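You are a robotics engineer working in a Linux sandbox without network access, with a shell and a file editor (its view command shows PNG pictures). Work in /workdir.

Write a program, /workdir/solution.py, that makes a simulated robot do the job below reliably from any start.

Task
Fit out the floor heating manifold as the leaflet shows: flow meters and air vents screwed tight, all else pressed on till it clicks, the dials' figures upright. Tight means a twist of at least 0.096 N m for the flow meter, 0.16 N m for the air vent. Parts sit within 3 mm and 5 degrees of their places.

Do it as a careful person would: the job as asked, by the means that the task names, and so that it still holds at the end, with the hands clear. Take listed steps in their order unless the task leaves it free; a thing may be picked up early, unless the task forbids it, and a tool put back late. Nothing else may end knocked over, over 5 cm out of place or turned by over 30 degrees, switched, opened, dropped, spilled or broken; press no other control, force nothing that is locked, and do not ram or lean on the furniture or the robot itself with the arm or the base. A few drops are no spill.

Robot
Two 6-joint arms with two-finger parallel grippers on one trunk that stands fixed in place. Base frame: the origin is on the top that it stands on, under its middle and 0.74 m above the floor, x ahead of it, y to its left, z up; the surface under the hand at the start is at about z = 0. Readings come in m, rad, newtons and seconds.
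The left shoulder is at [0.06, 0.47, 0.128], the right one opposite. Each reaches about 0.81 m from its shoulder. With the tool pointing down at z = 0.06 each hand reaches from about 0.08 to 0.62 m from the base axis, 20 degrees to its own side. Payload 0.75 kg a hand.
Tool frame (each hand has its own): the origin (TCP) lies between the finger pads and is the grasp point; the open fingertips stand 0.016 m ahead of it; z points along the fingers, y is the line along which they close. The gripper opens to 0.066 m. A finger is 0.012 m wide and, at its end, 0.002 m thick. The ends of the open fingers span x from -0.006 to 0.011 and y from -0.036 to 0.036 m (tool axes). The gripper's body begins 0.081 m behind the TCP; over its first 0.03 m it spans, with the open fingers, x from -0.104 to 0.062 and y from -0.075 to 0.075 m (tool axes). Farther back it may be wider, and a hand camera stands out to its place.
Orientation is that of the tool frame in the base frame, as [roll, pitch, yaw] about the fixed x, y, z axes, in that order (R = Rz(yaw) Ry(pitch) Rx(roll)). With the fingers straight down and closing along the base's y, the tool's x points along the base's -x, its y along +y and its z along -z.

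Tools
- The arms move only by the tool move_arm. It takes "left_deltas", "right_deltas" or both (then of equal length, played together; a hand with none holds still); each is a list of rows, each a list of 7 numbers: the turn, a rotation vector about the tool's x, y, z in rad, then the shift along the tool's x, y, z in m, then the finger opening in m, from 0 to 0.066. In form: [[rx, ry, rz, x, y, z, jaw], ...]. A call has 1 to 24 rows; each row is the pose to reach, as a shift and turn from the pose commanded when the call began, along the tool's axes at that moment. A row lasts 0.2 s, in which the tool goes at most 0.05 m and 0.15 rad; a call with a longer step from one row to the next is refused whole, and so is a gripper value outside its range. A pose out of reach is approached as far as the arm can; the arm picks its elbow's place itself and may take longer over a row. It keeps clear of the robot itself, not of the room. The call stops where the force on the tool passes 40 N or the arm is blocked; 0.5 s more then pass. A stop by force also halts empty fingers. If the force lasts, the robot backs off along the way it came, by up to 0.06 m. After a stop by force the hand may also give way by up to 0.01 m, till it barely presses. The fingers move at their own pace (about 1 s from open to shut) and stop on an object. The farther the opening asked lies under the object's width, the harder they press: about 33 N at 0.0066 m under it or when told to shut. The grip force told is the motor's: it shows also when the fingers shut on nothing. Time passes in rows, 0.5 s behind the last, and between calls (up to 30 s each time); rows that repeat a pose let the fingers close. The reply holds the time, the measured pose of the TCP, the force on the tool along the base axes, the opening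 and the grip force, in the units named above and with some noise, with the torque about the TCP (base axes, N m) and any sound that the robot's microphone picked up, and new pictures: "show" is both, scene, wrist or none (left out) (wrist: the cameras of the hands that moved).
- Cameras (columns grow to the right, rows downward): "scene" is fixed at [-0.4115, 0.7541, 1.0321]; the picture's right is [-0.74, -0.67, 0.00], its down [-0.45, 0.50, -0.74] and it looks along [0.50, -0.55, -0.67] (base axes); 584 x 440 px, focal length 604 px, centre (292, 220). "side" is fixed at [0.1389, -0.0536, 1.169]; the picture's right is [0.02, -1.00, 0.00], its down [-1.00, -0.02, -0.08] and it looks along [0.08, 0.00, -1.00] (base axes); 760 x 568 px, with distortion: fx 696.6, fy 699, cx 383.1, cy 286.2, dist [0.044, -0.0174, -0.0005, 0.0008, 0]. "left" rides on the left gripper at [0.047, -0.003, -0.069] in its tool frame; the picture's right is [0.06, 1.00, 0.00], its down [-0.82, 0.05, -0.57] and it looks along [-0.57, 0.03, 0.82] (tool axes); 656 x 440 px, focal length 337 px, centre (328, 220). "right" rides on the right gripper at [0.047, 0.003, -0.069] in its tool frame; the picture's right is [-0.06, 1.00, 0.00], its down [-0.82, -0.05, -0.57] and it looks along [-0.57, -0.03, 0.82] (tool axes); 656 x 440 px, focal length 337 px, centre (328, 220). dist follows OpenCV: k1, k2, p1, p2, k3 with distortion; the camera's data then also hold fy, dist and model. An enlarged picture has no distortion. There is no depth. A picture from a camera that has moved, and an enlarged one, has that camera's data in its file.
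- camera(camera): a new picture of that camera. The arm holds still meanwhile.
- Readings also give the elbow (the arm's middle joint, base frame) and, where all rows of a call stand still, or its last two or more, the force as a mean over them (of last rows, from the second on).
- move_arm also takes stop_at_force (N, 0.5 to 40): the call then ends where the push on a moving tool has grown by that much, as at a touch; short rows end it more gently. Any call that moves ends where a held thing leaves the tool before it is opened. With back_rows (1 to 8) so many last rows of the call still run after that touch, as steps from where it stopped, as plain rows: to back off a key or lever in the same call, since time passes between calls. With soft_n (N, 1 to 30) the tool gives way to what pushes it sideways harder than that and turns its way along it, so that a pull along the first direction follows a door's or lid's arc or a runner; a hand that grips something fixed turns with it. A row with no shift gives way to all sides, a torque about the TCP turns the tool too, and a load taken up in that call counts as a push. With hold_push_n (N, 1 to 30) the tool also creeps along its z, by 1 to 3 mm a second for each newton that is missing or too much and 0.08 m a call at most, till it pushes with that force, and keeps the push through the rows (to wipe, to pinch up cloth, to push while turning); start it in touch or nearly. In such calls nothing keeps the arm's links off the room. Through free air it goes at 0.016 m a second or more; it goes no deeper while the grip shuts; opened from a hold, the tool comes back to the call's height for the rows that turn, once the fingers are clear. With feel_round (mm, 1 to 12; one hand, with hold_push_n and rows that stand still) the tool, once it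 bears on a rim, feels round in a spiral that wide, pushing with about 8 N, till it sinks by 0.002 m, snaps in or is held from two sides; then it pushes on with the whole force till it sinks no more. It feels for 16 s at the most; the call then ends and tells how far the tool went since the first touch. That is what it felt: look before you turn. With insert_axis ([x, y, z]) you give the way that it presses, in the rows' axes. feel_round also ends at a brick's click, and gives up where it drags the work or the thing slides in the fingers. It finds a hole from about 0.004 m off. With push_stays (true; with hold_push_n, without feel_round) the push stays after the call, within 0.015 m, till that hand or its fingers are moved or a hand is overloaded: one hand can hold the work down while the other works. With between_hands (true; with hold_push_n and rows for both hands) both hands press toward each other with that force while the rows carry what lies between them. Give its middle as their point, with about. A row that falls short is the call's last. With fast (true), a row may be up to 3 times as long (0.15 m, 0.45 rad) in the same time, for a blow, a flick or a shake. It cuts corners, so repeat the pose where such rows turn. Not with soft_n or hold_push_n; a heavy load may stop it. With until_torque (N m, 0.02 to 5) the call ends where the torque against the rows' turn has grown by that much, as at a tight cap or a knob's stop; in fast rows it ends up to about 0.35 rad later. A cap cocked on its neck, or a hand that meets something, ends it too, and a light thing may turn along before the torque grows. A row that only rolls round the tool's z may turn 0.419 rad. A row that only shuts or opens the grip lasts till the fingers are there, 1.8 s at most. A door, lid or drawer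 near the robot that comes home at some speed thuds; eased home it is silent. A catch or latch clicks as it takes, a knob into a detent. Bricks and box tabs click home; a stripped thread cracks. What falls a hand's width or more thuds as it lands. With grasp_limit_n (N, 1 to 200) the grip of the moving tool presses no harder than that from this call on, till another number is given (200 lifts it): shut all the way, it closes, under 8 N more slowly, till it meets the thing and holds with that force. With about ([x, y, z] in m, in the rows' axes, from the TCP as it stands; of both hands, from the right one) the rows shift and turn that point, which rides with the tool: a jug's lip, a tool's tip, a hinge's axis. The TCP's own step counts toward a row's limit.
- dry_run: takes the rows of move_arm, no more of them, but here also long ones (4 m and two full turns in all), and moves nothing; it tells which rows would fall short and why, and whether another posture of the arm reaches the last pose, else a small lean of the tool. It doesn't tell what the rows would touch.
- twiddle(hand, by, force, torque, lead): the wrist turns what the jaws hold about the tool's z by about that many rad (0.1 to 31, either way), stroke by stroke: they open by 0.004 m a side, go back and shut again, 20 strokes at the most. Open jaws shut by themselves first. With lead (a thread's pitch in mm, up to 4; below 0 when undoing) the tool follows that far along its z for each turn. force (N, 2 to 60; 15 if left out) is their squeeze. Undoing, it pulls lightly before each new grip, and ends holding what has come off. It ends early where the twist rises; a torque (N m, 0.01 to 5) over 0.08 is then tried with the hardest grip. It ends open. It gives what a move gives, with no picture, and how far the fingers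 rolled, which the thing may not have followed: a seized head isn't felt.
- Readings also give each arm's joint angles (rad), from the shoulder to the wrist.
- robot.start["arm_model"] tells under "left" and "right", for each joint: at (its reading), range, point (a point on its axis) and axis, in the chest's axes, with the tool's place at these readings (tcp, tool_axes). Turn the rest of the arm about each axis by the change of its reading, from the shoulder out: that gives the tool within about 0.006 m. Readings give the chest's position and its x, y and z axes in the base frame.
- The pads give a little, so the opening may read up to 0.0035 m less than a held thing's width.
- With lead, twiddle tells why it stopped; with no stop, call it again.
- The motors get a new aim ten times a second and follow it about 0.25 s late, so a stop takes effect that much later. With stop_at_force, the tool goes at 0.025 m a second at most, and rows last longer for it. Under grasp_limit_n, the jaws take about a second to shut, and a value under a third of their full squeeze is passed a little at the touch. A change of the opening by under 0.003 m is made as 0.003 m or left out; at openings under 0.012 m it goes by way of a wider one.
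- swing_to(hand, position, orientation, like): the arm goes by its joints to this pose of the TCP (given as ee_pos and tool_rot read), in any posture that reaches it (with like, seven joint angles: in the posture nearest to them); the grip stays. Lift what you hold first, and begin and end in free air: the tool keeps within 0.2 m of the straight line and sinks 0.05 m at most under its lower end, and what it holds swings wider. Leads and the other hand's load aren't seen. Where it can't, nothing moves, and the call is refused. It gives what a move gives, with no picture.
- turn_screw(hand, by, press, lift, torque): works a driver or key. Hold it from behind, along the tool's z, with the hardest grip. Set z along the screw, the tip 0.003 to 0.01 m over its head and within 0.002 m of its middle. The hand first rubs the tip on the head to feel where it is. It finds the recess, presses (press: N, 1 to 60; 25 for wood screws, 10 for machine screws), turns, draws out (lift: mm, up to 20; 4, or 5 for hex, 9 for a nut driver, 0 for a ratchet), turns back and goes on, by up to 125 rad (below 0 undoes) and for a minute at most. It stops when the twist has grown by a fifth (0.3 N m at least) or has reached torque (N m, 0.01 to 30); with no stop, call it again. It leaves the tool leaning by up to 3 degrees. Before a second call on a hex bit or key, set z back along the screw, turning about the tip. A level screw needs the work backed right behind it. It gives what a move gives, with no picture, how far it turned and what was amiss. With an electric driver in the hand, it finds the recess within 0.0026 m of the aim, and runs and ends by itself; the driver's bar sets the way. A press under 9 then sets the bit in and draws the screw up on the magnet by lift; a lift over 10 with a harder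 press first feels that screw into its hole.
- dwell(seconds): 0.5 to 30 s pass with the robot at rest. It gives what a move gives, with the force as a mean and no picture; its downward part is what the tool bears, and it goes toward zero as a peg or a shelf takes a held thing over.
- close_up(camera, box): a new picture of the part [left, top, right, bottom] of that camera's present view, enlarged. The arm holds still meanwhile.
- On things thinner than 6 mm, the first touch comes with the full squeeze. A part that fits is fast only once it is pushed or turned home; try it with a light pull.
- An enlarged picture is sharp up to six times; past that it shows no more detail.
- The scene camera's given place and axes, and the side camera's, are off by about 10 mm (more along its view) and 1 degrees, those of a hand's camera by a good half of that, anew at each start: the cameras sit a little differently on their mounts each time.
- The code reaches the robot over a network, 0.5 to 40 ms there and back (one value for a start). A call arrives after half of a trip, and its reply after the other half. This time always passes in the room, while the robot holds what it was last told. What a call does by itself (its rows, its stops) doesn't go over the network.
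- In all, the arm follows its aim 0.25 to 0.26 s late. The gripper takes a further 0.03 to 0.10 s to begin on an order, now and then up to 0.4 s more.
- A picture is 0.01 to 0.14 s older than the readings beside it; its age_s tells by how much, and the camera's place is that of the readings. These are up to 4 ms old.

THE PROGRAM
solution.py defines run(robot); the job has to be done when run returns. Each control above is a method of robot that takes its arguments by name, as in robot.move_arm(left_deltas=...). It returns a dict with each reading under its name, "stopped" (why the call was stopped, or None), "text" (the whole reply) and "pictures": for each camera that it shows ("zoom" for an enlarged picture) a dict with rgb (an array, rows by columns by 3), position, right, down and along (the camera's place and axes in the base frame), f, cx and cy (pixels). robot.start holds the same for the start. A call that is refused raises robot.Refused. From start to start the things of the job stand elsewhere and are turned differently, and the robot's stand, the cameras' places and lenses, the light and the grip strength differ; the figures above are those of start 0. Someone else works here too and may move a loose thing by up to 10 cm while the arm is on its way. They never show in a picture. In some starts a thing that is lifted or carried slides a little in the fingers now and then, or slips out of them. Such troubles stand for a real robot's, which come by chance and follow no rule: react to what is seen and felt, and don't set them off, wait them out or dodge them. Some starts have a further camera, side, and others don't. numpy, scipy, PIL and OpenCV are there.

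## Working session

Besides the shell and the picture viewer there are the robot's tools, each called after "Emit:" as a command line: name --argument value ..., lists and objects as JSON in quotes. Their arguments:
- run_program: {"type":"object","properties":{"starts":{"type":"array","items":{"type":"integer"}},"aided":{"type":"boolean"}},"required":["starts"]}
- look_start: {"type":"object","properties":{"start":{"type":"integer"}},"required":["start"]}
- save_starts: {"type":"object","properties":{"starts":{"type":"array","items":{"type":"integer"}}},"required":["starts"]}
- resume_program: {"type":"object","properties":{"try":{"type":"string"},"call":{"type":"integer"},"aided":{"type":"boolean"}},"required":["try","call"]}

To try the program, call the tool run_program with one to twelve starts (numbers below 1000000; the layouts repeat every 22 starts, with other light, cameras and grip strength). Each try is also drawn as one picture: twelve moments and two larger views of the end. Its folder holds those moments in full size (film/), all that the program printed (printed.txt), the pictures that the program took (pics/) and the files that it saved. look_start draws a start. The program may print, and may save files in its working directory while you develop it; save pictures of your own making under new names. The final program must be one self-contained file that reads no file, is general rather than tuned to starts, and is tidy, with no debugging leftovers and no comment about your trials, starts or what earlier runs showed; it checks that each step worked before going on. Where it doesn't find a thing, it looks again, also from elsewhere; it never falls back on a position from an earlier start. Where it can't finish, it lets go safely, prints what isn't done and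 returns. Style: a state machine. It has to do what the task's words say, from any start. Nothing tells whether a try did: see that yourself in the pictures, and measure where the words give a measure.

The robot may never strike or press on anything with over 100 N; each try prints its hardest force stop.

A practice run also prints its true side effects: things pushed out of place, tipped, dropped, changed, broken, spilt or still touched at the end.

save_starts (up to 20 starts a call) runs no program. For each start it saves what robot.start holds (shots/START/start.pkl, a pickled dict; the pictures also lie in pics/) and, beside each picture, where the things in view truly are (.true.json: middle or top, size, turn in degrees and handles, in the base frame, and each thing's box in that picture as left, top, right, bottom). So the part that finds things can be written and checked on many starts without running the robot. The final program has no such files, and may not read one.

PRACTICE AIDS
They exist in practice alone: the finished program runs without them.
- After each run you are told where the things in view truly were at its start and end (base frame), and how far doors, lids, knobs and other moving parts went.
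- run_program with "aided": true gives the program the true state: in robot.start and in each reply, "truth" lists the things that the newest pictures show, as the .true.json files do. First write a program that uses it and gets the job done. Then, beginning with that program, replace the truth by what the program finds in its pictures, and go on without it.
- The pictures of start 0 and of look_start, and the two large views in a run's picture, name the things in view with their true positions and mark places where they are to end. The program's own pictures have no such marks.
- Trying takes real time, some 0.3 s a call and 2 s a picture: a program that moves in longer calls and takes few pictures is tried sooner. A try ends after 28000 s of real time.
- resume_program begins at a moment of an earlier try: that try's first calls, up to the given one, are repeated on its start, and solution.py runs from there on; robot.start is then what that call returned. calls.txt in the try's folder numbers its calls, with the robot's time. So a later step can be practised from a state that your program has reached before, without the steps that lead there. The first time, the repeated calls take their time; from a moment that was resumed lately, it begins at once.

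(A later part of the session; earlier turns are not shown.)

```bash
cd /workdir; cat src/j_job.py
```

```text
# ---------------------------------------------------------------- the job

class State(enum.Enum):
    """Each state is the method of Job of the same name, which returns the next state."""
    LOCATE = "find the manifold and the leaflet"
    PLAN = "choose the next part"
    SEARCH = "look for a part that is missing"
    APPROACH = "bring the hand over the part"
    SHOVE = "push the part out of a tight place"
    GRASP = "take the part"
    CARRY = "bring the part over its seat"
    SET_DOWN = "lay the part on the table for another grip"
    INSERT = "put the part into its seat"
    PRESS = "press the part till it clicks"
    RELEASE = "let go of the part in its seat"
    SCREW = "screw the part tight"
    CHECK = "look at the part in its seat"
    RECOVER = "get clear after a mishap"
    FINISH = "let go, withdraw and report"
    END = "end"


MOST_STATES, MOST_TRIES, MOST_SEARCHES, MOST_MISHAPS = 900, 10, 30, 60
# Poses of the left tool from which to look at the manifold: x, y, z in mm, yaw and tilt in degrees.
FIRST_VIEWS = ((-125, 120, 280, -25, 5), (-20, 70, 210, -110, -20), (20, 150, 220, 10, 5), (-70, 140, 270, -40, 0),
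               (-40, 230, 280, -70, 0), (-60, 30, 260, -50, -15), (-150, 40, 260, 0, 10))
# Offsets at which a part is tried on its seat: along the hand, where its camera judges worst, and sideways.
PECKS = np.array([(0, 0), (1.3, 0), (-1.3, 0), (0.6, 1.2), (-0.6, -1.2), (-0.6, 1.2), (0.6, -1.2),
                  (2.6, 0), (-2.6, 0)]) * MM
ENTRY = 3.3 * MM  # how far under the rim a part has to get
FIRM_PUSH, HARDEST_PUSH = 36, 48
THREAD_PITCH, THREAD_TURNS = 1.6 * MM, 2.8
TIGHT_MARGIN = 1.25


class Job:
    def __init__(self, robot):
        self.room = Room(robot)
        self.arm = self.room.arms[0]
        self.pick = self.seat = self.spin = None
        self.spoilt = []
        self.searches = self.mishaps = self.fumbles = 0

    def run(self, state=State.LOCATE):
        for count in itertools.count():
            if state is State.END:
                return
            state = self.step(State.FINISH if count == MOST_STATES else state)

    def step(self, state):
        try:
            return getattr(self, state.name.lower())()
        except Mishap as mishap:
            print(f"Could not {state.value}: {mishap}.")
            self.mishaps += 1
            return State.RECOVER if self.mishaps < MOST_MISHAPS else State.FINISH

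    # -- moves and looks that several states use

    def go(self, arm, q, opening=None):
        """Takes an arm to a posture through free air."""
        held = self.room.held
        if not arm.in_step:
            arm.swing(arm.q)
        load = held and (held.pose(held.kind.shape.hull), 0)
        route = self.room.space(arm).route(q, max(arm.jaw, min(opening or 0, JAW_OPEN)), load)
        if route is None:
            raise Mishap("there is no clear way")
        arm.grip, (path, pace) = opening or arm.grip, route
        arm.follow(path, step=0.045 * pace, spin=(0.135 if held else 0.25) * pace)

    def travel(self, arm, q, opening=None):
        """The same, once the other arm is out of the way."""
        for other in self.room.arms:
            if other is not arm and not other.at_rest:
                self.arm = other
                self.go(other, REST, JAW_OPEN)
        self.arm = arm
        self.go(arm, q, opening)

    def travel_to(self, arm, tool, opening=None):
        q = self.room.space(arm).posture(tool)
        if q is None:
            raise Mishap("a pose is out of reach")
        self.travel(arm, q, opening)

    def look_from(self, arm, q):
        self.travel(arm, q, JAW_OPEN)
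        return self.room.look(arm)

    def look_at_held(self):
        """Checks the hold and finds the part in the fingers. Tells whether it was seen."""
        self.arm.check_hold()
        held, view = self.room.held, self.room.look(self.arm)
        seen = self.room.sight_held(self.arm, view)
        if seen and held.kind in DIALS and (upright := read_dial(view, self.arm.tool @ held.pose)):
            held.pose, held.read = self.arm.tool.inv @ upright, True
        return seen

    def look_at_seat(self, view):
        """The part as it is seen in the seat, or None."""
        kind, pose = self.seat.kind, self.room.sight_seated(self.arm, view, self.seat)
        upright = pose and kind in DIALS and read_dial(view, pose)
        return pose and Part(kind, upright or pose, read=bool(upright))

    def sits_well(self, part):
        """Whether this part is as far in as it should be by now, and square."""
        seat = self.seat
        if not part or not (seat.fast or seat.torque):
            return False
        highest = seat.home + 3 * MM if seat.fast else seat.gate - 1.5 * MM
        return bool(part.pose.p[2] < highest and abs(turn_vector(part.pose.R)[2]) < 3.5 * DEG)

    def tool_for(self, height, offset=0):
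        """The tool's pose that has the held part upright over its seat at this height."""
        return self.seat.at(height, self.spin).shifted(offset) @ self.room.held.pose.inv

    @property
    def held_end(self):
        return (self.arm.tool @ self.room.held.pose).p

    @property
    def held_grip(self):
        return Grip(self.room.held.pose.inv, self.arm.width)

    def let_go(self, force=0):
        self.arm.relax(force)
        self.room.held = None
        self.arm.set_grip(max(self.arm.jaw, self.arm.width) + PLAY)
        self.arm.line(backed(self.arm.tool, STAND_OFF))

    def hover(self, offset, rim):
        self.arm.line(self.tool_for(rim + 3 * MM, offset), within=0.5 * MM)

    def sink(self, offset, rim, floor):
        """Lowers the part past the rim till it bears on something. Gives the height at which it stops."""
        for height in np.arange(rim - 3.5 * MM, floor - 1.5 * MM, -3 * MM):
            self.arm.line(self.tool_for(height, offset), step=4 * MM)
            if self.held_end[2] - height > 2.6 * MM or self.arm.clicked:
                break
        return self.held_end[2]

    def push(self, force):
        """Presses the part straight down from where it is."""
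        offset = (self.held_end - self.seat.spot) * (1, 1, 0)
        self.arm.press(self.tool_for(self.held_end[2], offset), self.held_end, force)

    def feel_rim(self, across):
        """The height at which the part stands on the seat's rim, going by the arm's readings, or None if unclear."""
        gate, rims = self.seat.gate, []
        for offset in (5 * MM * across, -5 * MM * across):
            self.hover(offset, gate + 1 * MM)
            rims.append(self.sink(offset, gate, gate - 6 * MM))
            self.arm.line(self.arm.tool.shifted((max(gate - rims[-1], 0) + 4 * MM) * Z))
            if abs(rims[-1] - gate) < 2 * MM:
                return rims[-1]
        return max(rims) if np.ptp(rims) < 1.5 * MM and abs(max(rims) - gate) < 4.5 * MM else None

    def peck(self, offset, rim):
        """Tries the part on its seat at this offset. Tells whether it went in."""
        self.hover(offset, rim)
        depth = rim - self.sink(offset, rim, rim - self.seat.gate + self.seat.home)
        if 1.2 * MM < depth < ENTRY and not self.arm.clicked:
            self.push(16)
            depth = rim - self.held_end[2]
        if depth < ENTRY and not self.arm.clicked:
            self.arm.line(self.arm.tool.shifted((max(depth, 0) + 3 * MM) * Z))
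        return depth >= ENTRY or self.arm.clicked

    def draw_out(self):
        """Lifts the part off its seat, for another try as it is or in a new grip."""
        self.arm.line(self.tool_for(self.seat.mouth + HOVER))
        self.fumbles += 1
        return State.INSERT if self.fumbles < 3 else State.SET_DOWN

    def stroke(self, strokes, point):
        """Grips the part in its seat and turns it once, or till it is tight. Gives the number of spins made."""
        arm, seat, path = self.arm, self.seat, strokes.path
        arm.pinch(seat.kind.width)
        done = 0
        while done < len(path) - 1 and not seat.fast:
            slack = seat.turned < (THREAD_TURNS - 0.9) * TURN
            count = min(9 if slack else 2 if seat.stiff else 5, len(path) - 1 - done)
            onward = arm.q + path[done + 1:done + count + 1] - path[done]
            arm.follow(onward, spin=strokes.spin, **arm.bearing_down(point, 3))
            done += count
            seat.turned += count * SPINS[1]
            if slack:
                seat.idle_twists += (arm.twist,)
            elif arm.twist - np.median(seat.idle_twists) > TIGHT_MARGIN * seat.torque * math.cos(strokes.lean):
                seat.stiff += 1
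            seat.fast = seat.stiff >= 3 and seat.turned > (THREAD_TURNS + 0.3) * TURN
        arm.relax()
        arm.set_grip(seat.kind.width + 1.5 * PLAY)
        return done

    # -- the states

    def locate(self):
        room, views = self.room, []
        for arm in room.arms[::-1]:
            side, anchored = SIDE[arm.hand], 0
            for x, y, z, yaw, tilt in FIRST_VIEWS:
                tool = Pose(np.array([x, y * side, z]) * MM, about_z(yaw * side * DEG) @ DOWN @ about_y(tilt * DEG))
                if anchored < 3 and (q := room.space(arm).nearest_posture(tool)) is not None:
                    view = self.look_from(arm, q)
                    anchored += view.anchored
                    views += [(arm, view)] * view.anchored
            if anchored < 2:
                print("The manifold was not found.")
                return State.FINISH
        room.leaflet = find_leaflet([view for _, view in views])
        room.wonder()
        for arm, view in views:
            room.scan(arm, view)
        return State.PLAN

    def plan(self):
        seats = [seat for seat in self.room.seats if not seat.done]
        if not seats or any(seat.tries >= MOST_TRIES for seat in seats):
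            return State.FINISH
        self.seat = next((seat for seat in seats if seat.filled), None)
        if self.seat:
            return State.SCREW
        floor = BEARABLE if self.searches < 3 else LAST_RESORT
        self.pick = Chooser(self.room, seats[0].kind, self.spoilt, floor).choose()
        return State.APPROACH if self.pick else State.SEARCH

    def search(self):
        room = self.room
        self.searches += 1
        if self.searches > MOST_SEARCHES:
            return State.FINISH
        if self.searches == 1:
            kind = next(seat.kind for seat in room.seats if not seat.done)
            for part in room.loose:
                if part.kind is kind:
                    part.doubt = 10 * MM
                    room.wonder(part.middle)
        if room.interest.sum() < 15:
            room.wonder()
        if vantage := room.next_vantage():
            room.scan(vantage[0], self.look_from(*vantage))
        return State.PLAN

    def approach(self):
        room, pick = self.room, self.pick
        arm, part, planned = pick.arm, pick.part, pick.tool
        self.spoilt.append(dataclasses.replace(pick, part=dataclasses.replace(part)))
        self.travel_to(arm, backed(planned, STAND_OFF), pick.grip.opening + PLAY)
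        view = room.look(arm)
        part.doubt = max(part.doubt, 3 * MM)
        room.scan(arm, view)
        if part not in room.loose:
            return State.PLAN
        if part.kind in DIALS and not part.read and (upright := read_dial(view, part.pose)):
            part.pose, part.read = upright, True
            self.spoilt.pop()
            return State.PLAN
        rating = Chooser(room, part.kind).rate_pick(arm, part, pick.grip, pick.spin, -math.inf)
        shift = planned.twist_to(pick.tool)
        if norm(shift[3:]) > 12 * MM or norm(shift[:3]) > 0.4 or rating < min(0, pick.score - 1.5 * MM):
            return State.PLAN
        return State.GRASP if pick.shove is None else State.SHOVE

    def shove(self):
        pick, arm, part, start = self.pick, self.arm, self.pick.part, self.pick.tool
        arm.set_grip(pick.grip.opening)
        arm.line(backed(start, 20 * MM), within=1 * MM)
        for share in np.linspace(0, 1, 2 + int(norm(pick.shove) / 0.012)):
            arm.line(start.shifted(share * pick.shove), step=6 * MM)
            if norm(start.p + share * pick.shove - arm.tool.p) > 6 * MM:
                break
        part.pose, part.doubt = part.pose.shifted(max(share - 8 * MM / norm(pick.shove), 0) * pick.shove), 15 * MM
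        arm.line(backed(arm.tool.shifted(-6 * MM * unit(pick.shove)), STAND_OFF))
        self.room.wonder(part.middle)
        self.room.scan(arm, self.room.look(arm))
        return State.PLAN

    def grasp(self):
        room, pick = self.room, self.pick
        arm, part = pick.arm, pick.part
        if room.space(arm, part).rate([pick.tool], arm.jaw) < GOOD:
            arm.grip = pick.grip.opening
        arm.line(backed(pick.tool, 17 * MM))
        found = room.finder(arm, room.look(arm)).again(part)
        if not found:
            arm.line(backed(pick.tool, STAND_OFF))
            room.lose(part)
            return State.PLAN
        part.pose = found.pose
        arm.line(backed(pick.tool, 15 * MM), within=(0.5 if pick.relay else 1) * MM)
        arm.line(pick.tool, step=6 * MM)
        if (pick.tool.p - arm.tool.p) @ pick.tool.axis > 4 * MM:
            raise Mishap("the fingers met something")
        room.loose.remove(part)
        room.held = Part(part.kind, arm.tool.inv @ part.pose, read=part.read)
        room.held.pose.p[1] -= room.held.pose(pick.grip.pose(0.01 * Z)[2] * Z)[1]
        room.taken = dataclasses.replace(room.held, doubt=(10 if part.propped else 2) * MM)
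        self.searches = self.fumbles = 0
        arm.pinch(pick.grip.width, *(2 * radius * MM for radius, _, _ in part.kind.body if pick.relay))
        arm.line(arm.tool.shifted((2 * LIFT if part.on_seat else LIFT) * Z))
        seen = self.look_at_held()
        if seen:
            self.spoilt.pop()
        return State.CARRY if seen and not pick.relay else State.SET_DOWN

    def carry(self):
        held, arm = self.room.held, self.arm
        if held.kind in DIALS and not held.read:
            return State.SET_DOWN
        spins = (0.0,) if held.read else tuple(SPINS)
        _, self.spin, self.seat = Chooser(self.room, held.kind).seat_for(arm, self.held_grip, spins)
        if self.seat is None:
            return State.SET_DOWN
        arm.clicked = False
        self.travel_to(arm, self.tool_for(self.seat.mouth + HOVER))
        return State.INSERT if self.look_at_held() else State.SET_DOWN

    def set_down(self):
        room, arm, held, self.seat = self.room, self.arm, self.room.held, None
        room.setbacks[arm, self.pick.grip] += not self.pick.relay
        chooser = Chooser(room, held.kind)
        staged = chooser.stage(arm, self.held_grip) or next(chooser.stagings(arm, self.held_grip), None)
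        laid, tool = staged if staged and self.fumbles < 4 else (self.pick.part, self.pick.part.pose @ held.pose.inv)
        end = tool @ held.pose
        self.travel_to(arm, tool.shifted(LIFT * Z))
        self.look_at_held()
        tool = (tool @ held.pose).moved_to(end) @ held.pose.inv
        arm.line(tool.shifted(8 * MM * Z))
        arm.line(tool.shifted(-1.5 * MM * Z), step=4 * MM)
        laid.doubt = 10 * MM
        room.loose.append(laid)
        self.let_go()
        room.scan(arm, room.look(arm))
        return State.PLAN

    def insert(self):
        seat, arm = self.seat, self.arm
        seat.tries += 1
        if seat.mouth > seat.gate:
            arm.line(self.tool_for(seat.mouth + 3 * MM), within=1.2 * MM)
            arm.line(self.tool_for(seat.gate + 8 * MM), step=12 * MM)
        arm.line(self.tool_for(seat.gate + 4 * MM), within=1 * MM)
        if self.look_at_held():
            across = unit(arm.tool.R[:, 1] * (1, 1, 0))
            rim = self.feel_rim(across) if seat.torque else seat.gate
            if rim and any(self.peck(offset, rim) for offset in PECKS @ [np.cross(Z, across), across]):
                if not seat.torque:
                    return State.PRESS
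                self.look_at_held()
                if rim - self.held_end[2] > 0.6 * ENTRY:
                    return State.RELEASE
        return self.draw_out()

    def press(self):
        arm, force, limit = self.arm, 18, min(FIRM_PUSH + 4 * (self.seat.tries - 1), HARDEST_PUSH)
        for _ in range(10):
            if not arm.clicked and self.held_end[2] > self.seat.home - 7 * MM:
                self.push(force)
                force += min(12, 1.2 * (limit - norm(arm.force)))
        if not arm.clicked:
            arm.relax()
        return State.RELEASE if arm.clicked else self.draw_out()

    def release(self):
        self.seat.filled = True
        self.let_go(10)
        self.seat.fast = self.arm.clicked and not self.seat.torque
        return State.CHECK

    def screw(self):
        room, seat = self.room, self.seat
        seat.tries, seat.stiff = seat.tries + 1, 0
        opening, point = seat.kind.width + 1.5 * PLAY, seat.at(seat.entered + 41 * MM).p
        options = [room.space(arm, seat).strokes(point, opening) for arm in room.arms]
        strokes = max(options, key=lambda option: option.value)
        if not strokes.postures:
            raise Mishap("no hand can turn it")
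        arm, limit = strokes.arm, seat.turned + 5 * TURN
        self.travel_to(arm, backed(strokes.tools[0], STAND_OFF), opening)
        room.look(arm)
        while seat.turned < limit and not seat.fast:
            first = strokes.tools[0].shifted(-THREAD_PITCH * np.clip(seat.turned / TURN - 0.5, 0, THREAD_TURNS) * Z)
            if norm((first.p - arm.tool.p) * (1, 1, 0.4)) > 1.3 * MM:
                arm.line(first, within=1 * MM)
            done = self.stroke(strokes, point)
            if not seat.fast:
                arm.follow(arm.q + strokes.path[done - 1::-1] - strokes.path[done], spin=strokes.spin)
        arm.line(backed(arm.tool, STAND_OFF))
        return State.CHECK

    def check(self):
        room, seat = self.room, self.seat
        part = self.look_at_seat(room.look(self.arm))
        if not self.sits_well(part) or seat.kind in DIALS and not part.read:
            top = seat.part.pose((seat.kind.shape.top + 3 * MM) * Z)
            if vantage := room.vantage([self.arm], top, 0.15, top[None], np.ones(1)):
                second = self.look_at_seat(self.look_from(*vantage))
                part = max(filter(None, (second, part)), key=lambda part: part.read, default=None)
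        threaded = bool(part) and (0 < seat.turned < 4 * TURN or seat.stiff > 0)
        seat.filled = self.sits_well(part) or threaded
        seat.done = seat.fast = seat.fast and self.sits_well(part)
        if not seat.filled:
            seat.turned, seat.stiff = 0.0, 0
            if part:
                part.pose = seat.at(part.pose.p[2], turn_vector(part.pose.R)[2])
                room.loose.append(part)
            else:
                room.wonder(seat.spot)
        return State.PLAN

    def recover(self):
        room, arm, held, seat = self.room, self.arm, self.room.held, self.seat
        at_seat = held and seat and norm(self.held_end - seat.at(seat.gate).p) < seat.mouth - seat.gate + 2 * HOVER
        if at_seat and (arm.clicked or not arm.holding):
            return State.RELEASE
        if held and arm.holding:
            self.fumbles += 1
            with contextlib.suppress(Mishap):
                arm.line(arm.tool.shifted((seat.mouth + HOVER - self.held_end[2] if at_seat else 2 * HOVER) * Z))
            return State.CARRY if self.look_at_held() and self.fumbles < 3 and not self.pick.relay else State.SET_DOWN
        if held:
            room.wonder(self.held_end)
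        room.held = None
        with contextlib.suppress(Mishap):
            arm.set_grip(arm.grip or max(arm.jaw, arm.width) + PLAY)
            arm.line(backed(arm.tool, STAND_OFF if arm.tool.p[2] < 0.18 else 0))
        if seat and seat.filled and not seat.done:
            return State.CHECK
        room.scan(arm, room.look(arm))
        return State.PLAN

    def finish(self):
        if self.room.held and self.arm.holding:
            with contextlib.suppress(Mishap):
                self.set_down()
        for arm in sorted(self.room.arms, key=lambda arm: arm is not self.arm):
            with contextlib.suppress(Mishap):
                self.go(arm, REST, None if arm.holding else JAW_OPEN)
        undone = [seat.name for seat in self.room.seats if not seat.done]
        print("Not done: " + ", ".join(undone) if undone else "The manifold is fitted out.")
        return State.END


def run(robot):
    Job(robot).run()
```

```bash
cd /workdir; cat src/h_room.py; cut -c1-170 runs/038_start1000/calls.txt | sed -n '380,520p'
```

```text
# ---------------------------------------------------------------- what is known of the room

@dataclass(eq=False)
class Seat:
    """A place on the manifold. The heights are those of the lower end of its part."""
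    name: str
    kind: Kind
    spot: np.ndarray
    home: float          # when it is fitted
    entered: float       # when it rests in the seat, not yet pressed or screwed
    gate: float          # when it stands on the seat's rim
    mouth: float         # when it is just free of the seat
    torque: float = 0.0  # the twist that makes it tight, if it is screwed
    filled: bool = False
    fast: bool = False   # whether its part was heard to click or felt to be tight
    done: bool = False
    tries: int = 0
    turned: float = 0.0
    idle_twists: tuple = (WRIST_FRICTION,)  # what the wrist read while the part turned freely
    stiff: int = 0                          # how often it has read a tight part's twist

    def at(self, height, spin=0.0):
        return Pose(self.spot + height * Z, about_z(spin))

    @property
    def part(self):
        return Part(self.kind, self.at(self.home if self.fast else self.entered))


def leaflet_seats():
    """All seats, in the order of the leaflet's steps."""
    def seat(where, kind, x, y, home, travel, gate, mouth=None, torque=0.0):
        heights = np.array([home, home + travel, gate, mouth or gate]) * MM
        return Seat(f"{kind.name} {where}", kind, np.array([x, y, 0]) * MM, *heights, torque)

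    circuits = list(enumerate(CIRCUITS_Y, 1))
    bars = list(zip(("on the flow bar", "on the return bar"), BARS, (RED_DIAL, BLUE_DIAL)))
    return [*(seat(n, METER, FLOW_X, y, PORT_TOP - 10, 5.5, PORT_TOP, torque=0.096) for n, y in circuits),
            *(seat(n, COLLAR, FLOW_X, y, PORT_TOP, 2, PORT_TOP + 12, PORT_TOP + 53) for n, y in circuits),
            *(seat(bar, VENT, x, VENT_Y, level + VENT_RISE - 10, 4.5, level + VENT_RISE, torque=0.16)
              for bar, (x, level, _), _ in bars),
            *(seat(n, RING, RETURN_X, y, VALVE_SHOULDER, 2, VALVE_TOP) for n, y in circuits),
            *(seat(n, ACTUATOR, RETURN_X, y, VALVE_SHOULDER + 4, 2, VALVE_SHOULDER + 12) for n, y in circuits),
            *(seat(bar, kind, x, POCKET_Y, level + POCKET_RISE - 19.5, 2, level + POCKET_RISE)
              for bar, (x, level, _), kind in bars)]


class Room:
    """The arms, the seats, the loose parts and the part in the hand, all in the manifold's frame."""

    def __init__(self, robot):
        self.robot, self.calibration = robot, Calibration(robot.start)
        self.arms = [Arm(robot, hand, self.calibration) for hand in HANDS]
        self.seats, self.loose = leaflet_seats(), []
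        self.leaflet = Pose(0.2 * X)
        self.held = self.taken = None  # a part as last seen and as first seen, in the axes of the tool that holds it
        self.cells = np.array([(x, y, 0.015) for x in np.arange(-0.46, 0.48, 0.025)
                               for y in np.arange(-0.8, 0.86, 0.025)])
        self.cells[Solids(BENCH_SOLIDS[:2]).gaps(self.cells).min(0) < 0, 2] += BLOCK_TOP * MM
        self.interest = np.zeros(len(self.cells))
        self.setbacks = collections.Counter()  # how often an arm and a grip have not got a part into its seat
        self.sighted = set()  # the hands whose fingers have been found in their pictures
        for arm in self.arms:
            self.sight_fingers(arm, robot.start["pictures"][arm.hand])

    def on_table(self, points):
        x, y, _ = np.moveaxis(self.calibration.bench()(points), -1, 0)
        return (x > -0.1) & (x < 0.74) & (y > -0.72) & (y < 0.56)

    @property
    def fixtures(self):
        return BENCH_SOLIDS + placed(ROOM_SOLIDS, self.calibration.bench().inv) + placed(LEAFLET_SOLIDS, self.leaflet)

    def standing(self, arm):
        """The solids that are no parts, as they are to this arm."""
        return self.fixtures + [solid for other in self.arms if other is not arm for solid in other.solids(other.q)]

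    def part_solids(self, without=()):
        return ([solid for seat in self.seats if seat.filled and seat not in without for solid in seat.part.solids]
                + [solid for part in self.loose if part not in without for solid in part.solids])

    def space(self, arm, *without):
        """The room for an arm to move in, without these parts and seats, the other arm being at rest."""
        resting = [solid for other in self.arms if other is not arm for solid in other.solids(REST)]
        return Space(arm, self.fixtures + resting + self.part_solids(without))

    def sight_fingers(self, arm, picture):
        """Finds how the camera sits on the hand from where it sees the fingers."""
        mount_at, pivot = functools.partial(self.calibration.mount, arm.hand), np.zeros(3)
        view, spread = View(picture, mount_at()), self.calibration.spread(mount_at, pivot)
        edges_at = finger_edges(arm.jaw).placed
        fit = max((view.locate(edges_at, Pose(depth * MM * Z), pivot, spread, 80, scales=(0.97, 1, 1.03))
                   for depth in range(-18, 19, 6)), key=lambda fit: fit.share)
        if fit.share > 0.8:
            self.calibration.absorb(mount_at, pivot, fit)
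            self.sighted.add(arm.hand)

    def look(self, arm):
        """A new view from this hand. What it shows of the manifold corrects the calibration."""
        arm.settle()
        picture = self.robot.camera(camera=arm.hand)["pictures"][arm.hand]
        if arm.hand not in self.sighted and not self.held:
            self.sight_fingers(arm, picture)
        self.calibration.move_to(arm.hand, arm.q)
        view = View(picture, self.calibration.camera(arm.hand, arm.q))
        for hull in finger_hulls(arm.jaw):
            view.hide(arm.tool(hull), 3)
        fingers = view.hidden.copy()
        if self.held:
            view.hide((arm.tool @ self.held.pose)(self.held.kind.shape.hull), 8)
        self.anchor(arm, view)
        view.camera, view.hidden = self.calibration.camera(arm.hand, arm.q), fingers
        return view

    def anchor(self, arm, view):
        """Finds the manifold in a view: where the calibration expects it, or else farther off."""
        camera_at = functools.partial(self.calibration.camera, arm.hand, arm.q)
        edges_at, pivot = functools.partial(self.landmarks, arm, view.camera.p), view.camera(0.2 * Z)
        covariance = self.calibration.covariance
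        for _ in range(2):
            spread = self.calibration.spread(camera_at, pivot)
            reach = 3 * norm(spread[3:]).max() * view.f / 0.2
            if reach > 14:
                steps = (-1, 0, 1) if reach > 120 else (0,)
                starts = [Pose(np.array([x, y, 0]) * norm(spread[3:])) for x in steps for y in steps]
                fits = (view.locate(edges_at, start, pivot, spread, min(reach, 140), turns=(-0.08, 0, 0.08),
                                    scales=(0.93, 1, 1.07), shrink=3) for start in starts)
                fit = max(fits, key=lambda fit: fit.worth)
            else:
                fit = view.fit(edges_at, Pose(), pivot, spread, (10, 3))
            view.anchored = fit.count > (300 if reach > 60 else 100) and fit.share > (0.72 if reach > 20 else 0.58)
            if view.anchored:
                return self.calibration.absorb(camera_at, pivot, fit)
            if fit.count < 100:
                break
            self.calibration.loosen(arm.hand)
        self.calibration.covariance = covariance

    def landmarks(self, arm, eye, pose):
        """The edges of the manifold and of the parts fitted to it."""
        local = pose.inv(eye)
        edges = Edges.join([bench_edges(local), *(seat.kind.shape.edges(seat.part.pose, local, 2.5 * MM)
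                                                  for seat in self.seats if seat.done)])
        return edges[~Solids(self.standing(arm) + self.part_solids()).covers(edges.point, local)].placed(pose)

    def finder(self, arm, view):
        return Finder(view, self.standing(arm) + self.part_solids(self.loose), self.on_table)

    def missing(self, kind):
        """How many parts of this kind are not accounted for."""
        return (kind.count - sum(seat.filled for seat in self.seats if seat.kind is kind)
                - sum(part.kind is kind for part in self.loose))

    def scan(self, arm, view):
        """Brings the list of loose parts up to date with a view."""
        finder = self.finder(arm, view)
        for part in sorted(self.loose, key=lambda part: norm(part.middle - finder.eye)):
            in_sight = finder.colour_match(part)[0] * well_seen(part.middle, finder.eye)
            found = finder.again(part) if in_sight > 0.35 else None
            if found:
                finder.claim(found)
                if found.doubt < 1.5 * part.doubt or norm(found.middle - part.middle) > 12 * MM:
                    part.pose, part.doubt = found.pose, found.doubt
                part.merit = max(part.merit, found.merit)
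            elif in_sight > 0.75 and norm(part.middle - finder.eye) < 0.4:
                self.lose(part)
        kinds = [kind for kind in KINDS if not all(seat.filled for seat in self.seats if seat.kind is kind)]
        for found in finder.new_parts(kinds):
            twins = [part for part in self.loose if norm((part.middle - found.middle)[:2]) < 16 * MM + part.doubt / 2]
            if all(found.doubt < twin.doubt for twin in twins):
                self.loose = [part for part in self.loose if part not in twins] + [found]
        seen = self.sees(view, finder.standing, self.cells)
        self.interest[seen] *= np.where(norm(self.cells[seen] - finder.eye) < 0.4, 0.03, 0.3)

    def lose(self, part):
        """Strikes a part off the list and marks the table round it as worth a look."""
        self.loose = [other for other in self.loose if other is not part]
        self.wonder(part.middle)

    def wonder(self, point=None):
        """Makes the table near this point worth a look, or else all of it."""
        open_ground = self.on_table(self.cells) & (Solids(self.fixtures[2:]).gaps(self.cells).min(0) > 0.01)
        if point is None:
            x, y, z = self.calibration.bench()(self.cells).T
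            worth = np.where((x > 0) & (y < 0.48) & (y > -0.63) & (z < BLOCK_TOP * MM), 1, 0.25)
        else:
            worth = 8 * np.exp(-(norm((self.cells - point)[:, :2]) / 0.11) ** 2)
        self.interest = np.maximum(self.interest, worth * open_ground)

    @staticmethod
    def sees(view, solids, points):
        """Which of these points a view shows well enough to find a part there."""
        seen = well_seen(points, view.camera.p)
        for shift in (X, -X, Y, -Y):
            seen &= view.shows(view.project(points + 0.018 * shift))
        seen[seen] = ~solids.covers(points[seen], view.camera.p)
        return seen

    def vantage(self, arms, centre, distance, points, weights):
        """The arm and the posture from which most of these weighted points can be seen, or None."""
        best = (0, None, None)
        keep = (weights > 0.02 * weights.max()) & (norm(points - centre) < 0.4)
        for arm in arms:
            solids = Solids(self.fixtures + self.part_solids(self.loose))
            view = View(self.robot.start["pictures"][arm.hand], self.calibration.mount(arm.hand))
            for hull in finger_hulls(JAW_OPEN):
                view.hide(hull)

            def worth(camera):
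                view.camera = camera
                return weights[keep] @ self.sees(view, solids, points[keep])

            value, q = self.space(arm).vantage(centre, distance, worth)
            value *= 0.7 if arm.at_rest else 1
            if value > best[0]:
                best = (value, arm, q)
        return best[1:] if best[0] else None

    def next_vantage(self):
        """Where to look next for loose parts."""
        while self.interest.max() > 0.01:
            near = norm(self.cells[:, None, :2] - self.cells[None, self.interest > 0.01, :2]) < 0.13
            centre = self.cells[((near @ self.interest[self.interest > 0.01]) * self.interest ** 0.25).argmax()]
            found = (self.vantage(self.arms, centre, 0.33, self.cells, self.interest)
                     or self.vantage(self.arms, centre, 0.22, self.cells, self.interest))
            self.interest[norm(self.cells - centre) < 0.06] *= 0.4 if found else 0
            if found:
                return found
        return None

    def sight_held(self, arm, view):
        """Finds how the part lies in the fingers: as first seen, unless it has slid. Tells whether it was seen."""
        shape = self.held.kind.shape
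        edges_at = Solids(BENCH_SOLIDS[:2] + self.part_solids(self.loose)).past(shape, view.camera.p)

        def locate(part, sizes, reach, **options):
            pose, spread = arm.tool @ part.pose, np.diag(np.r_[np.array(sizes[:3]) * DEG, np.array(sizes[3:]) * MM])
            spread = np.kron(np.eye(2), arm.tool.R) @ spread
            return view.locate(edges_at, pose, pose(shape.middle), spread, reach, **options)

        sure = self.taken.doubt == 0
        if sure:
            fit = locate(self.taken, (0.4, 0.4, 0.4, 0.3, 0.3, 0.3), 4)
        else:
            fit = locate(self.taken, (0.7, 0.7, 0.7, 2, 0.6, 2), 16)
        near = locate(self.held, (1, 4, 1, 1.5, 0.5, 1.5), 10)
        far = locate(self.held, (1.5, 8, 1.5, 5, 0.8, 5), 50, turns=(-0.3, -0.15, 0, 0.15, 0.3), scales=(0.88, 1, 1.13))
        for slid in (near, far):
            lead = -0.02 if self.taken.doubt > 5 * MM else 0.13 if slid.share > 0.7 else 0.25
            if slid.share > fit.share + lead:
                fit, sure = slid, False
        if fit.share < 0.4:
            return False
        self.held.pose = self.held.pose.moved_to(arm.tool.inv @ fit.pose)
        if not sure:
            self.taken = Part(self.held.kind, self.held.pose)
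        return True

    def sight_seated(self, arm, view, seat):
        """The pose of the part in a seat, or None if it is not seen there."""
        edges_at = Solids(self.standing(arm) + self.part_solids([seat])).past(seat.kind.shape, view.camera.p)
        spread = np.diag([2 * DEG, 2 * DEG, 0.01 * DEG, 0.6 * MM, 0.6 * MM, 3 * MM])
        fit = view.locate(edges_at, seat.part.pose, seat.part.pose.p, spread, 16)
        return fit.pose if fit.share > 0.45 else None
380 534.5 s move_arm
381 537.8 s move_arm
382 539.3 s move_arm
383 540.2 s move_arm
384 541.2 s move_arm
385 545.1 s move_arm
386 546.0 s move_arm
387 548.1 s move_arm
388 549.3 s move_arm
389 550.2 s move_arm
390 552.3 s move_arm
391 554.5 s move_arm
392 555.8 s move_arm
393 556.7 s move_arm
394 557.6 s move_arm
395 561.6 s move_arm
396 562.5 s move_arm
397 563.4 s move_arm
398 565.5 s move_arm
399 567.6 s move_arm
400 569.0 s move_arm
401 569.9 s move_arm
402 570.8 s move_arm
403 574.8 s move_arm
404 575.7 s move_arm
405 577.8 s move_arm
406 579.9 s move_arm
407 581.4 s move_arm
408 582.3 s move_arm
409 583.2 s move_arm
410 587.1 s move_arm
411 588.1 s move_arm
412 589.0 s move_arm
413 590.3 s move_arm
414 591.6 s move_arm
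415 593.0 s move_arm
416 593.9 s move_arm
417 594.8 s move_arm
418 596.2 s move_arm
419 596.9 s move_arm
420 596.9 s camera
421 600.3 s move_arm
422 601.0 s move_arm
423 601.0 s camera
424 604.6 s move_arm
425 605.3 s move_arm
426 605.3 s camera
427 606.4 s move_arm
428 608.0 s move_arm
429 609.1 s move_arm
430 610.4 s move_arm
431 611.1 s move_arm
432 611.1 s camera
433 614.3 s move_arm
434 615.0 s move_arm
435 615.1 s camera
436 616.2 s move_arm
437 617.3 s move_arm
438 619.6 s move_arm
439 620.9 s move_arm
440 622.5 s move_arm
441 623.4 s move_arm
442 624.1 s move_arm
443 624.1 s camera
444 625.2 s move_arm
445 626.1 s move_arm
446 627.5 s move_arm
447 628.6 s move_arm
448 629.9 s move_arm
449 631.0 s move_arm
450 632.0 s move_arm
451 633.1 s move_arm
452 634.6 s move_arm
453 636.1 s move_arm
454 637.1 s move_arm
455 638.0 s move_arm
456 639.5 s move_arm
457 640.2 s move_arm
458 640.3 s camera
459 643.6 s move_arm
460 644.3 s move_arm
461 644.4 s camera
462 646.6 s move_arm
463 647.3 s move_arm
464 647.3 s camera
465 648.4 s move_arm
466 650.4 s move_arm
467 651.7 s move_arm
468 653.6 s move_arm
469 654.9 s move_arm
470 656.0 s move_arm
471 657.4 s move_arm
472 658.1 s move_arm
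473 658.1 s camera
474 661.1 s move_arm
475 661.8 s move_arm
476 661.8 s camera
477 663.1 s move_arm
478 664.9 s move_arm
479 665.8 s move_arm
480 666.7 s move_arm
481 667.4 s move_arm
482 667.5 s camera
483 668.5 s move_arm
484 669.5 s move_arm
485 670.6 s move_arm
486 672.1 s move_arm
487 674.0 s move_arm
488 675.2 s move_arm
489 676.5 s move_arm
490 677.6 s move_arm
491 678.9 s move_arm
492 680.5 s move_arm
493 681.4 s move_arm
494 682.3 s move_arm
495 683.8 s move_arm
496 684.6 s move_arm
497 684.6 s camera
498 686.2 s move_arm
499 686.9 s move_arm
500 687.0 s camera
501 691.2 s move_arm
502 691.9 s move_arm
503 691.9 s camera
504 693.5 s move_arm
505 695.9 s move_arm
506 696.6 s move_arm
507 696.6 s camera
508 698.8 s move_arm
509 699.5 s move_arm
510 699.5 s camera
511 700.6 s move_arm
512 702.5 s move_arm
513 703.6 s move_arm
514 705.0 s move_arm
515 705.7 s move_arm
516 705.7 s camera
517 707.9 s move_arm
518 708.6 s move_arm
519 708.6 s camera
520 709.8 s move_arm
```

View /workdir/runs/038_start1000/film.png

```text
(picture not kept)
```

```bash
cd /workdir; ls runs/038_start1000/pics/*.png | awk -F/ '{print $4}' | tr '\n' ' '; echo; cut -c1-100 runs/038_start1000/calls.txt | sed -n '520,600p' | tr '\n' ';'; cat mont.py; cat runs/038_start1000/pics/633_right.json
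```

```text
000_left.png 000_right.png 000_scene.png 000_side.png 007_right.png 011_right.png 014_right.png 019_left.png 023_left.png 026_left.png 030_left.png 033_left.png 040_left.png 045_left.png 053_left.png 072_left.png 078_left.png 083_right.png 128_right.png 132_left.png 136_left.png 142_left.png 147_left.png 153_left.png 170_left.png 175_left.png 180_right.png 222_right.png 225_right.png 228_right.png 235_right.png 239_right.png 244_right.png 259_right.png 264_right.png 267_right.png 310_right.png 313_right.png 317_right.png 326_right.png 329_right.png 337_right.png 341_left.png 344_left.png 351_left.png 356_left.png 360_left.png 375_left.png 380_left.png 384_right.png 468_right.png 471_right.png 474_right.png 480_right.png 483_right.png 491_right.png 507_right.png 510_right.png 513_right.png 522_right.png 526_right.png 532_right.png 547_right.png 550_right.png 553_right.png 558_right.png 561_right.png 567_right.png 570_right.png 578_right.png 592_right.png 596_right.png 599_right.png 606_right.png 609_right.png 614_right.png 629_right.png 633_right.png 637_left.png 641_right.png 645_left.png 649_right.png 652_right.png 656_right.png 659_right.png 663_left.png 667_right.png 670_right.png 673_right.png 677_right.png 680_right.png 684_left.png 687_left.png 690_left.png 694_right.png 698_left.png 702_left.png 706_right.png 709_right.png 712_right.png 715_right.png 719_left.png 722_left.png 727_right.png 730_right.png 734_left.png 738_right.png 
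520 709.8 s move_arm;521 711.3 s move_arm;522 712.2 s move_arm;523 713.1 s move_arm;524 714.5 s move_arm;525 715.8 s move_arm;526 716.5 s move_arm;527 716.5 s camera;528 717.6 s move_arm;529 718.5 s move_arm;530 720.1 s move_arm;531 721.0 s move_arm;532 722.1 s move_arm;533 723.2 s move_arm;534 724.8 s move_arm;535 726.1 s move_arm;536 727.4 s move_arm;537 728.4 s move_arm;538 729.3 s move_arm;539 730.6 s move_arm;540 731.3 s move_arm;541 731.4 s camera;542 734.2 s move_arm;543 734.9 s move_arm;544 734.9 s camera;545 736.4 s move_arm;546 737.1 s move_arm;547 737.1 s camera;548 738.2 s move_arm;549 739.2 s move_arm;550 740.7 s move_arm;551 741.8 s move_arm;552 743.1 s move_arm;553 743.9 s move_arm;554 743.9 s camera;555 746.7 s move_arm;556 747.4 s move_arm;557 747.4 s camera;558 748.5 s move_arm;559 750.2 s move_arm;560 751.2 s move_arm;561 751.9 s move_arm;562 751.9 s camera;563 753.2 s move_arm;564 754.5 s move_arm;565 755.8 s move_arm;566 758.2 s move_arm;567 759.5 s move_arm;568 760.8 s move_arm;569 762.1 s move_arm;570 763.3 s move_arm;571 765.0 s move_arm;572 766.7 s move_arm;573 767.6 s move_arm;574 769.4 s move_arm;575 770.9 s move_arm;576 771.6 s move_arm;577 771.7 s camera;578 774.6 s move_arm;579 775.3 s move_arm;580 775.3 s camera;581 780.3 s move_arm;582 782.4 s move_arm;583 783.1 s move_arm;584 783.2 s camera;585 788.5 s move_arm;586 790.7 s move_arm;587 791.4 s move_arm;588 791.4 s camera;589 796.2 s move_arm;590 798.0 s move_arm;591 798.7 s move_arm;592 798.7 s camera;593 803.4 s move_arm;594 804.9 s move_arm;595 805.6 s move_arm;596 805.6 s camera;597 809.4 s move_arm;598 810.1 s move_arm;599 810.1 s camera;600 815.0 s move_arm;import sys,glob
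from PIL import Image, ImageDraw
def mont(fs,out,cols=2,scale=1.0,label=True):
    ims=[f if isinstance(f,Image.Image) else (Image.open(f) if isinstance(f,str) else Image.fromarray(f)) for f in fs]
    w=max(i.width for i in ims); h=max(i.height for i in ims)
    w=int(w*scale); h=int(h*scale)
    W=Image.new('RGB',(w*min(cols,len(ims)),h*((len(ims)+cols-1)//cols)))
    for k,i in enumerate(ims):
        i=i.convert('RGB').resize((int(i.width*scale),int(i.height*scale)),Image.LANCZOS)
        if label: ImageDraw.Draw(i).text((3,3),fs[k].split('/')[-1] if isinstance(fs[k],str) else str(k),fill=(255,255,0))
        W.paste(i,((k%cols)*w,(k//cols)*h))
    W.save(out)
if __name__=='__main__':
    mont(sys.argv[4:],sys.argv[1],int(sys.argv[2]),float(sys.argv[3]))
{"position": [0.3609, -0.1489, 0.3441], "right": [-0.0678, -0.9967, -0.0445], "down": [-0.9969, 0.0695, -0.0363], "along": [0.0392, 0.0419, -0.9983], "f": 337.0, "cx": 328.0, "cy": 220.0, "age_s": 0.037}
```

```bash
cd /workdir; P=runs/038_start1000/pics; python3 mont.py v/a.png 3 0.75 $P/491_right.png $P/507_right.png $P/510_right.png $P/532_right.png $P/547_right.png $P/550_right.png $P/553_right.png $P/558_right.png $P/561_right.png $P/578_right.png $P/592_right.png $P/596_right.png $P/614_right.png $P/629_right.png $P/633_right.png
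```

```text
(no output)
```

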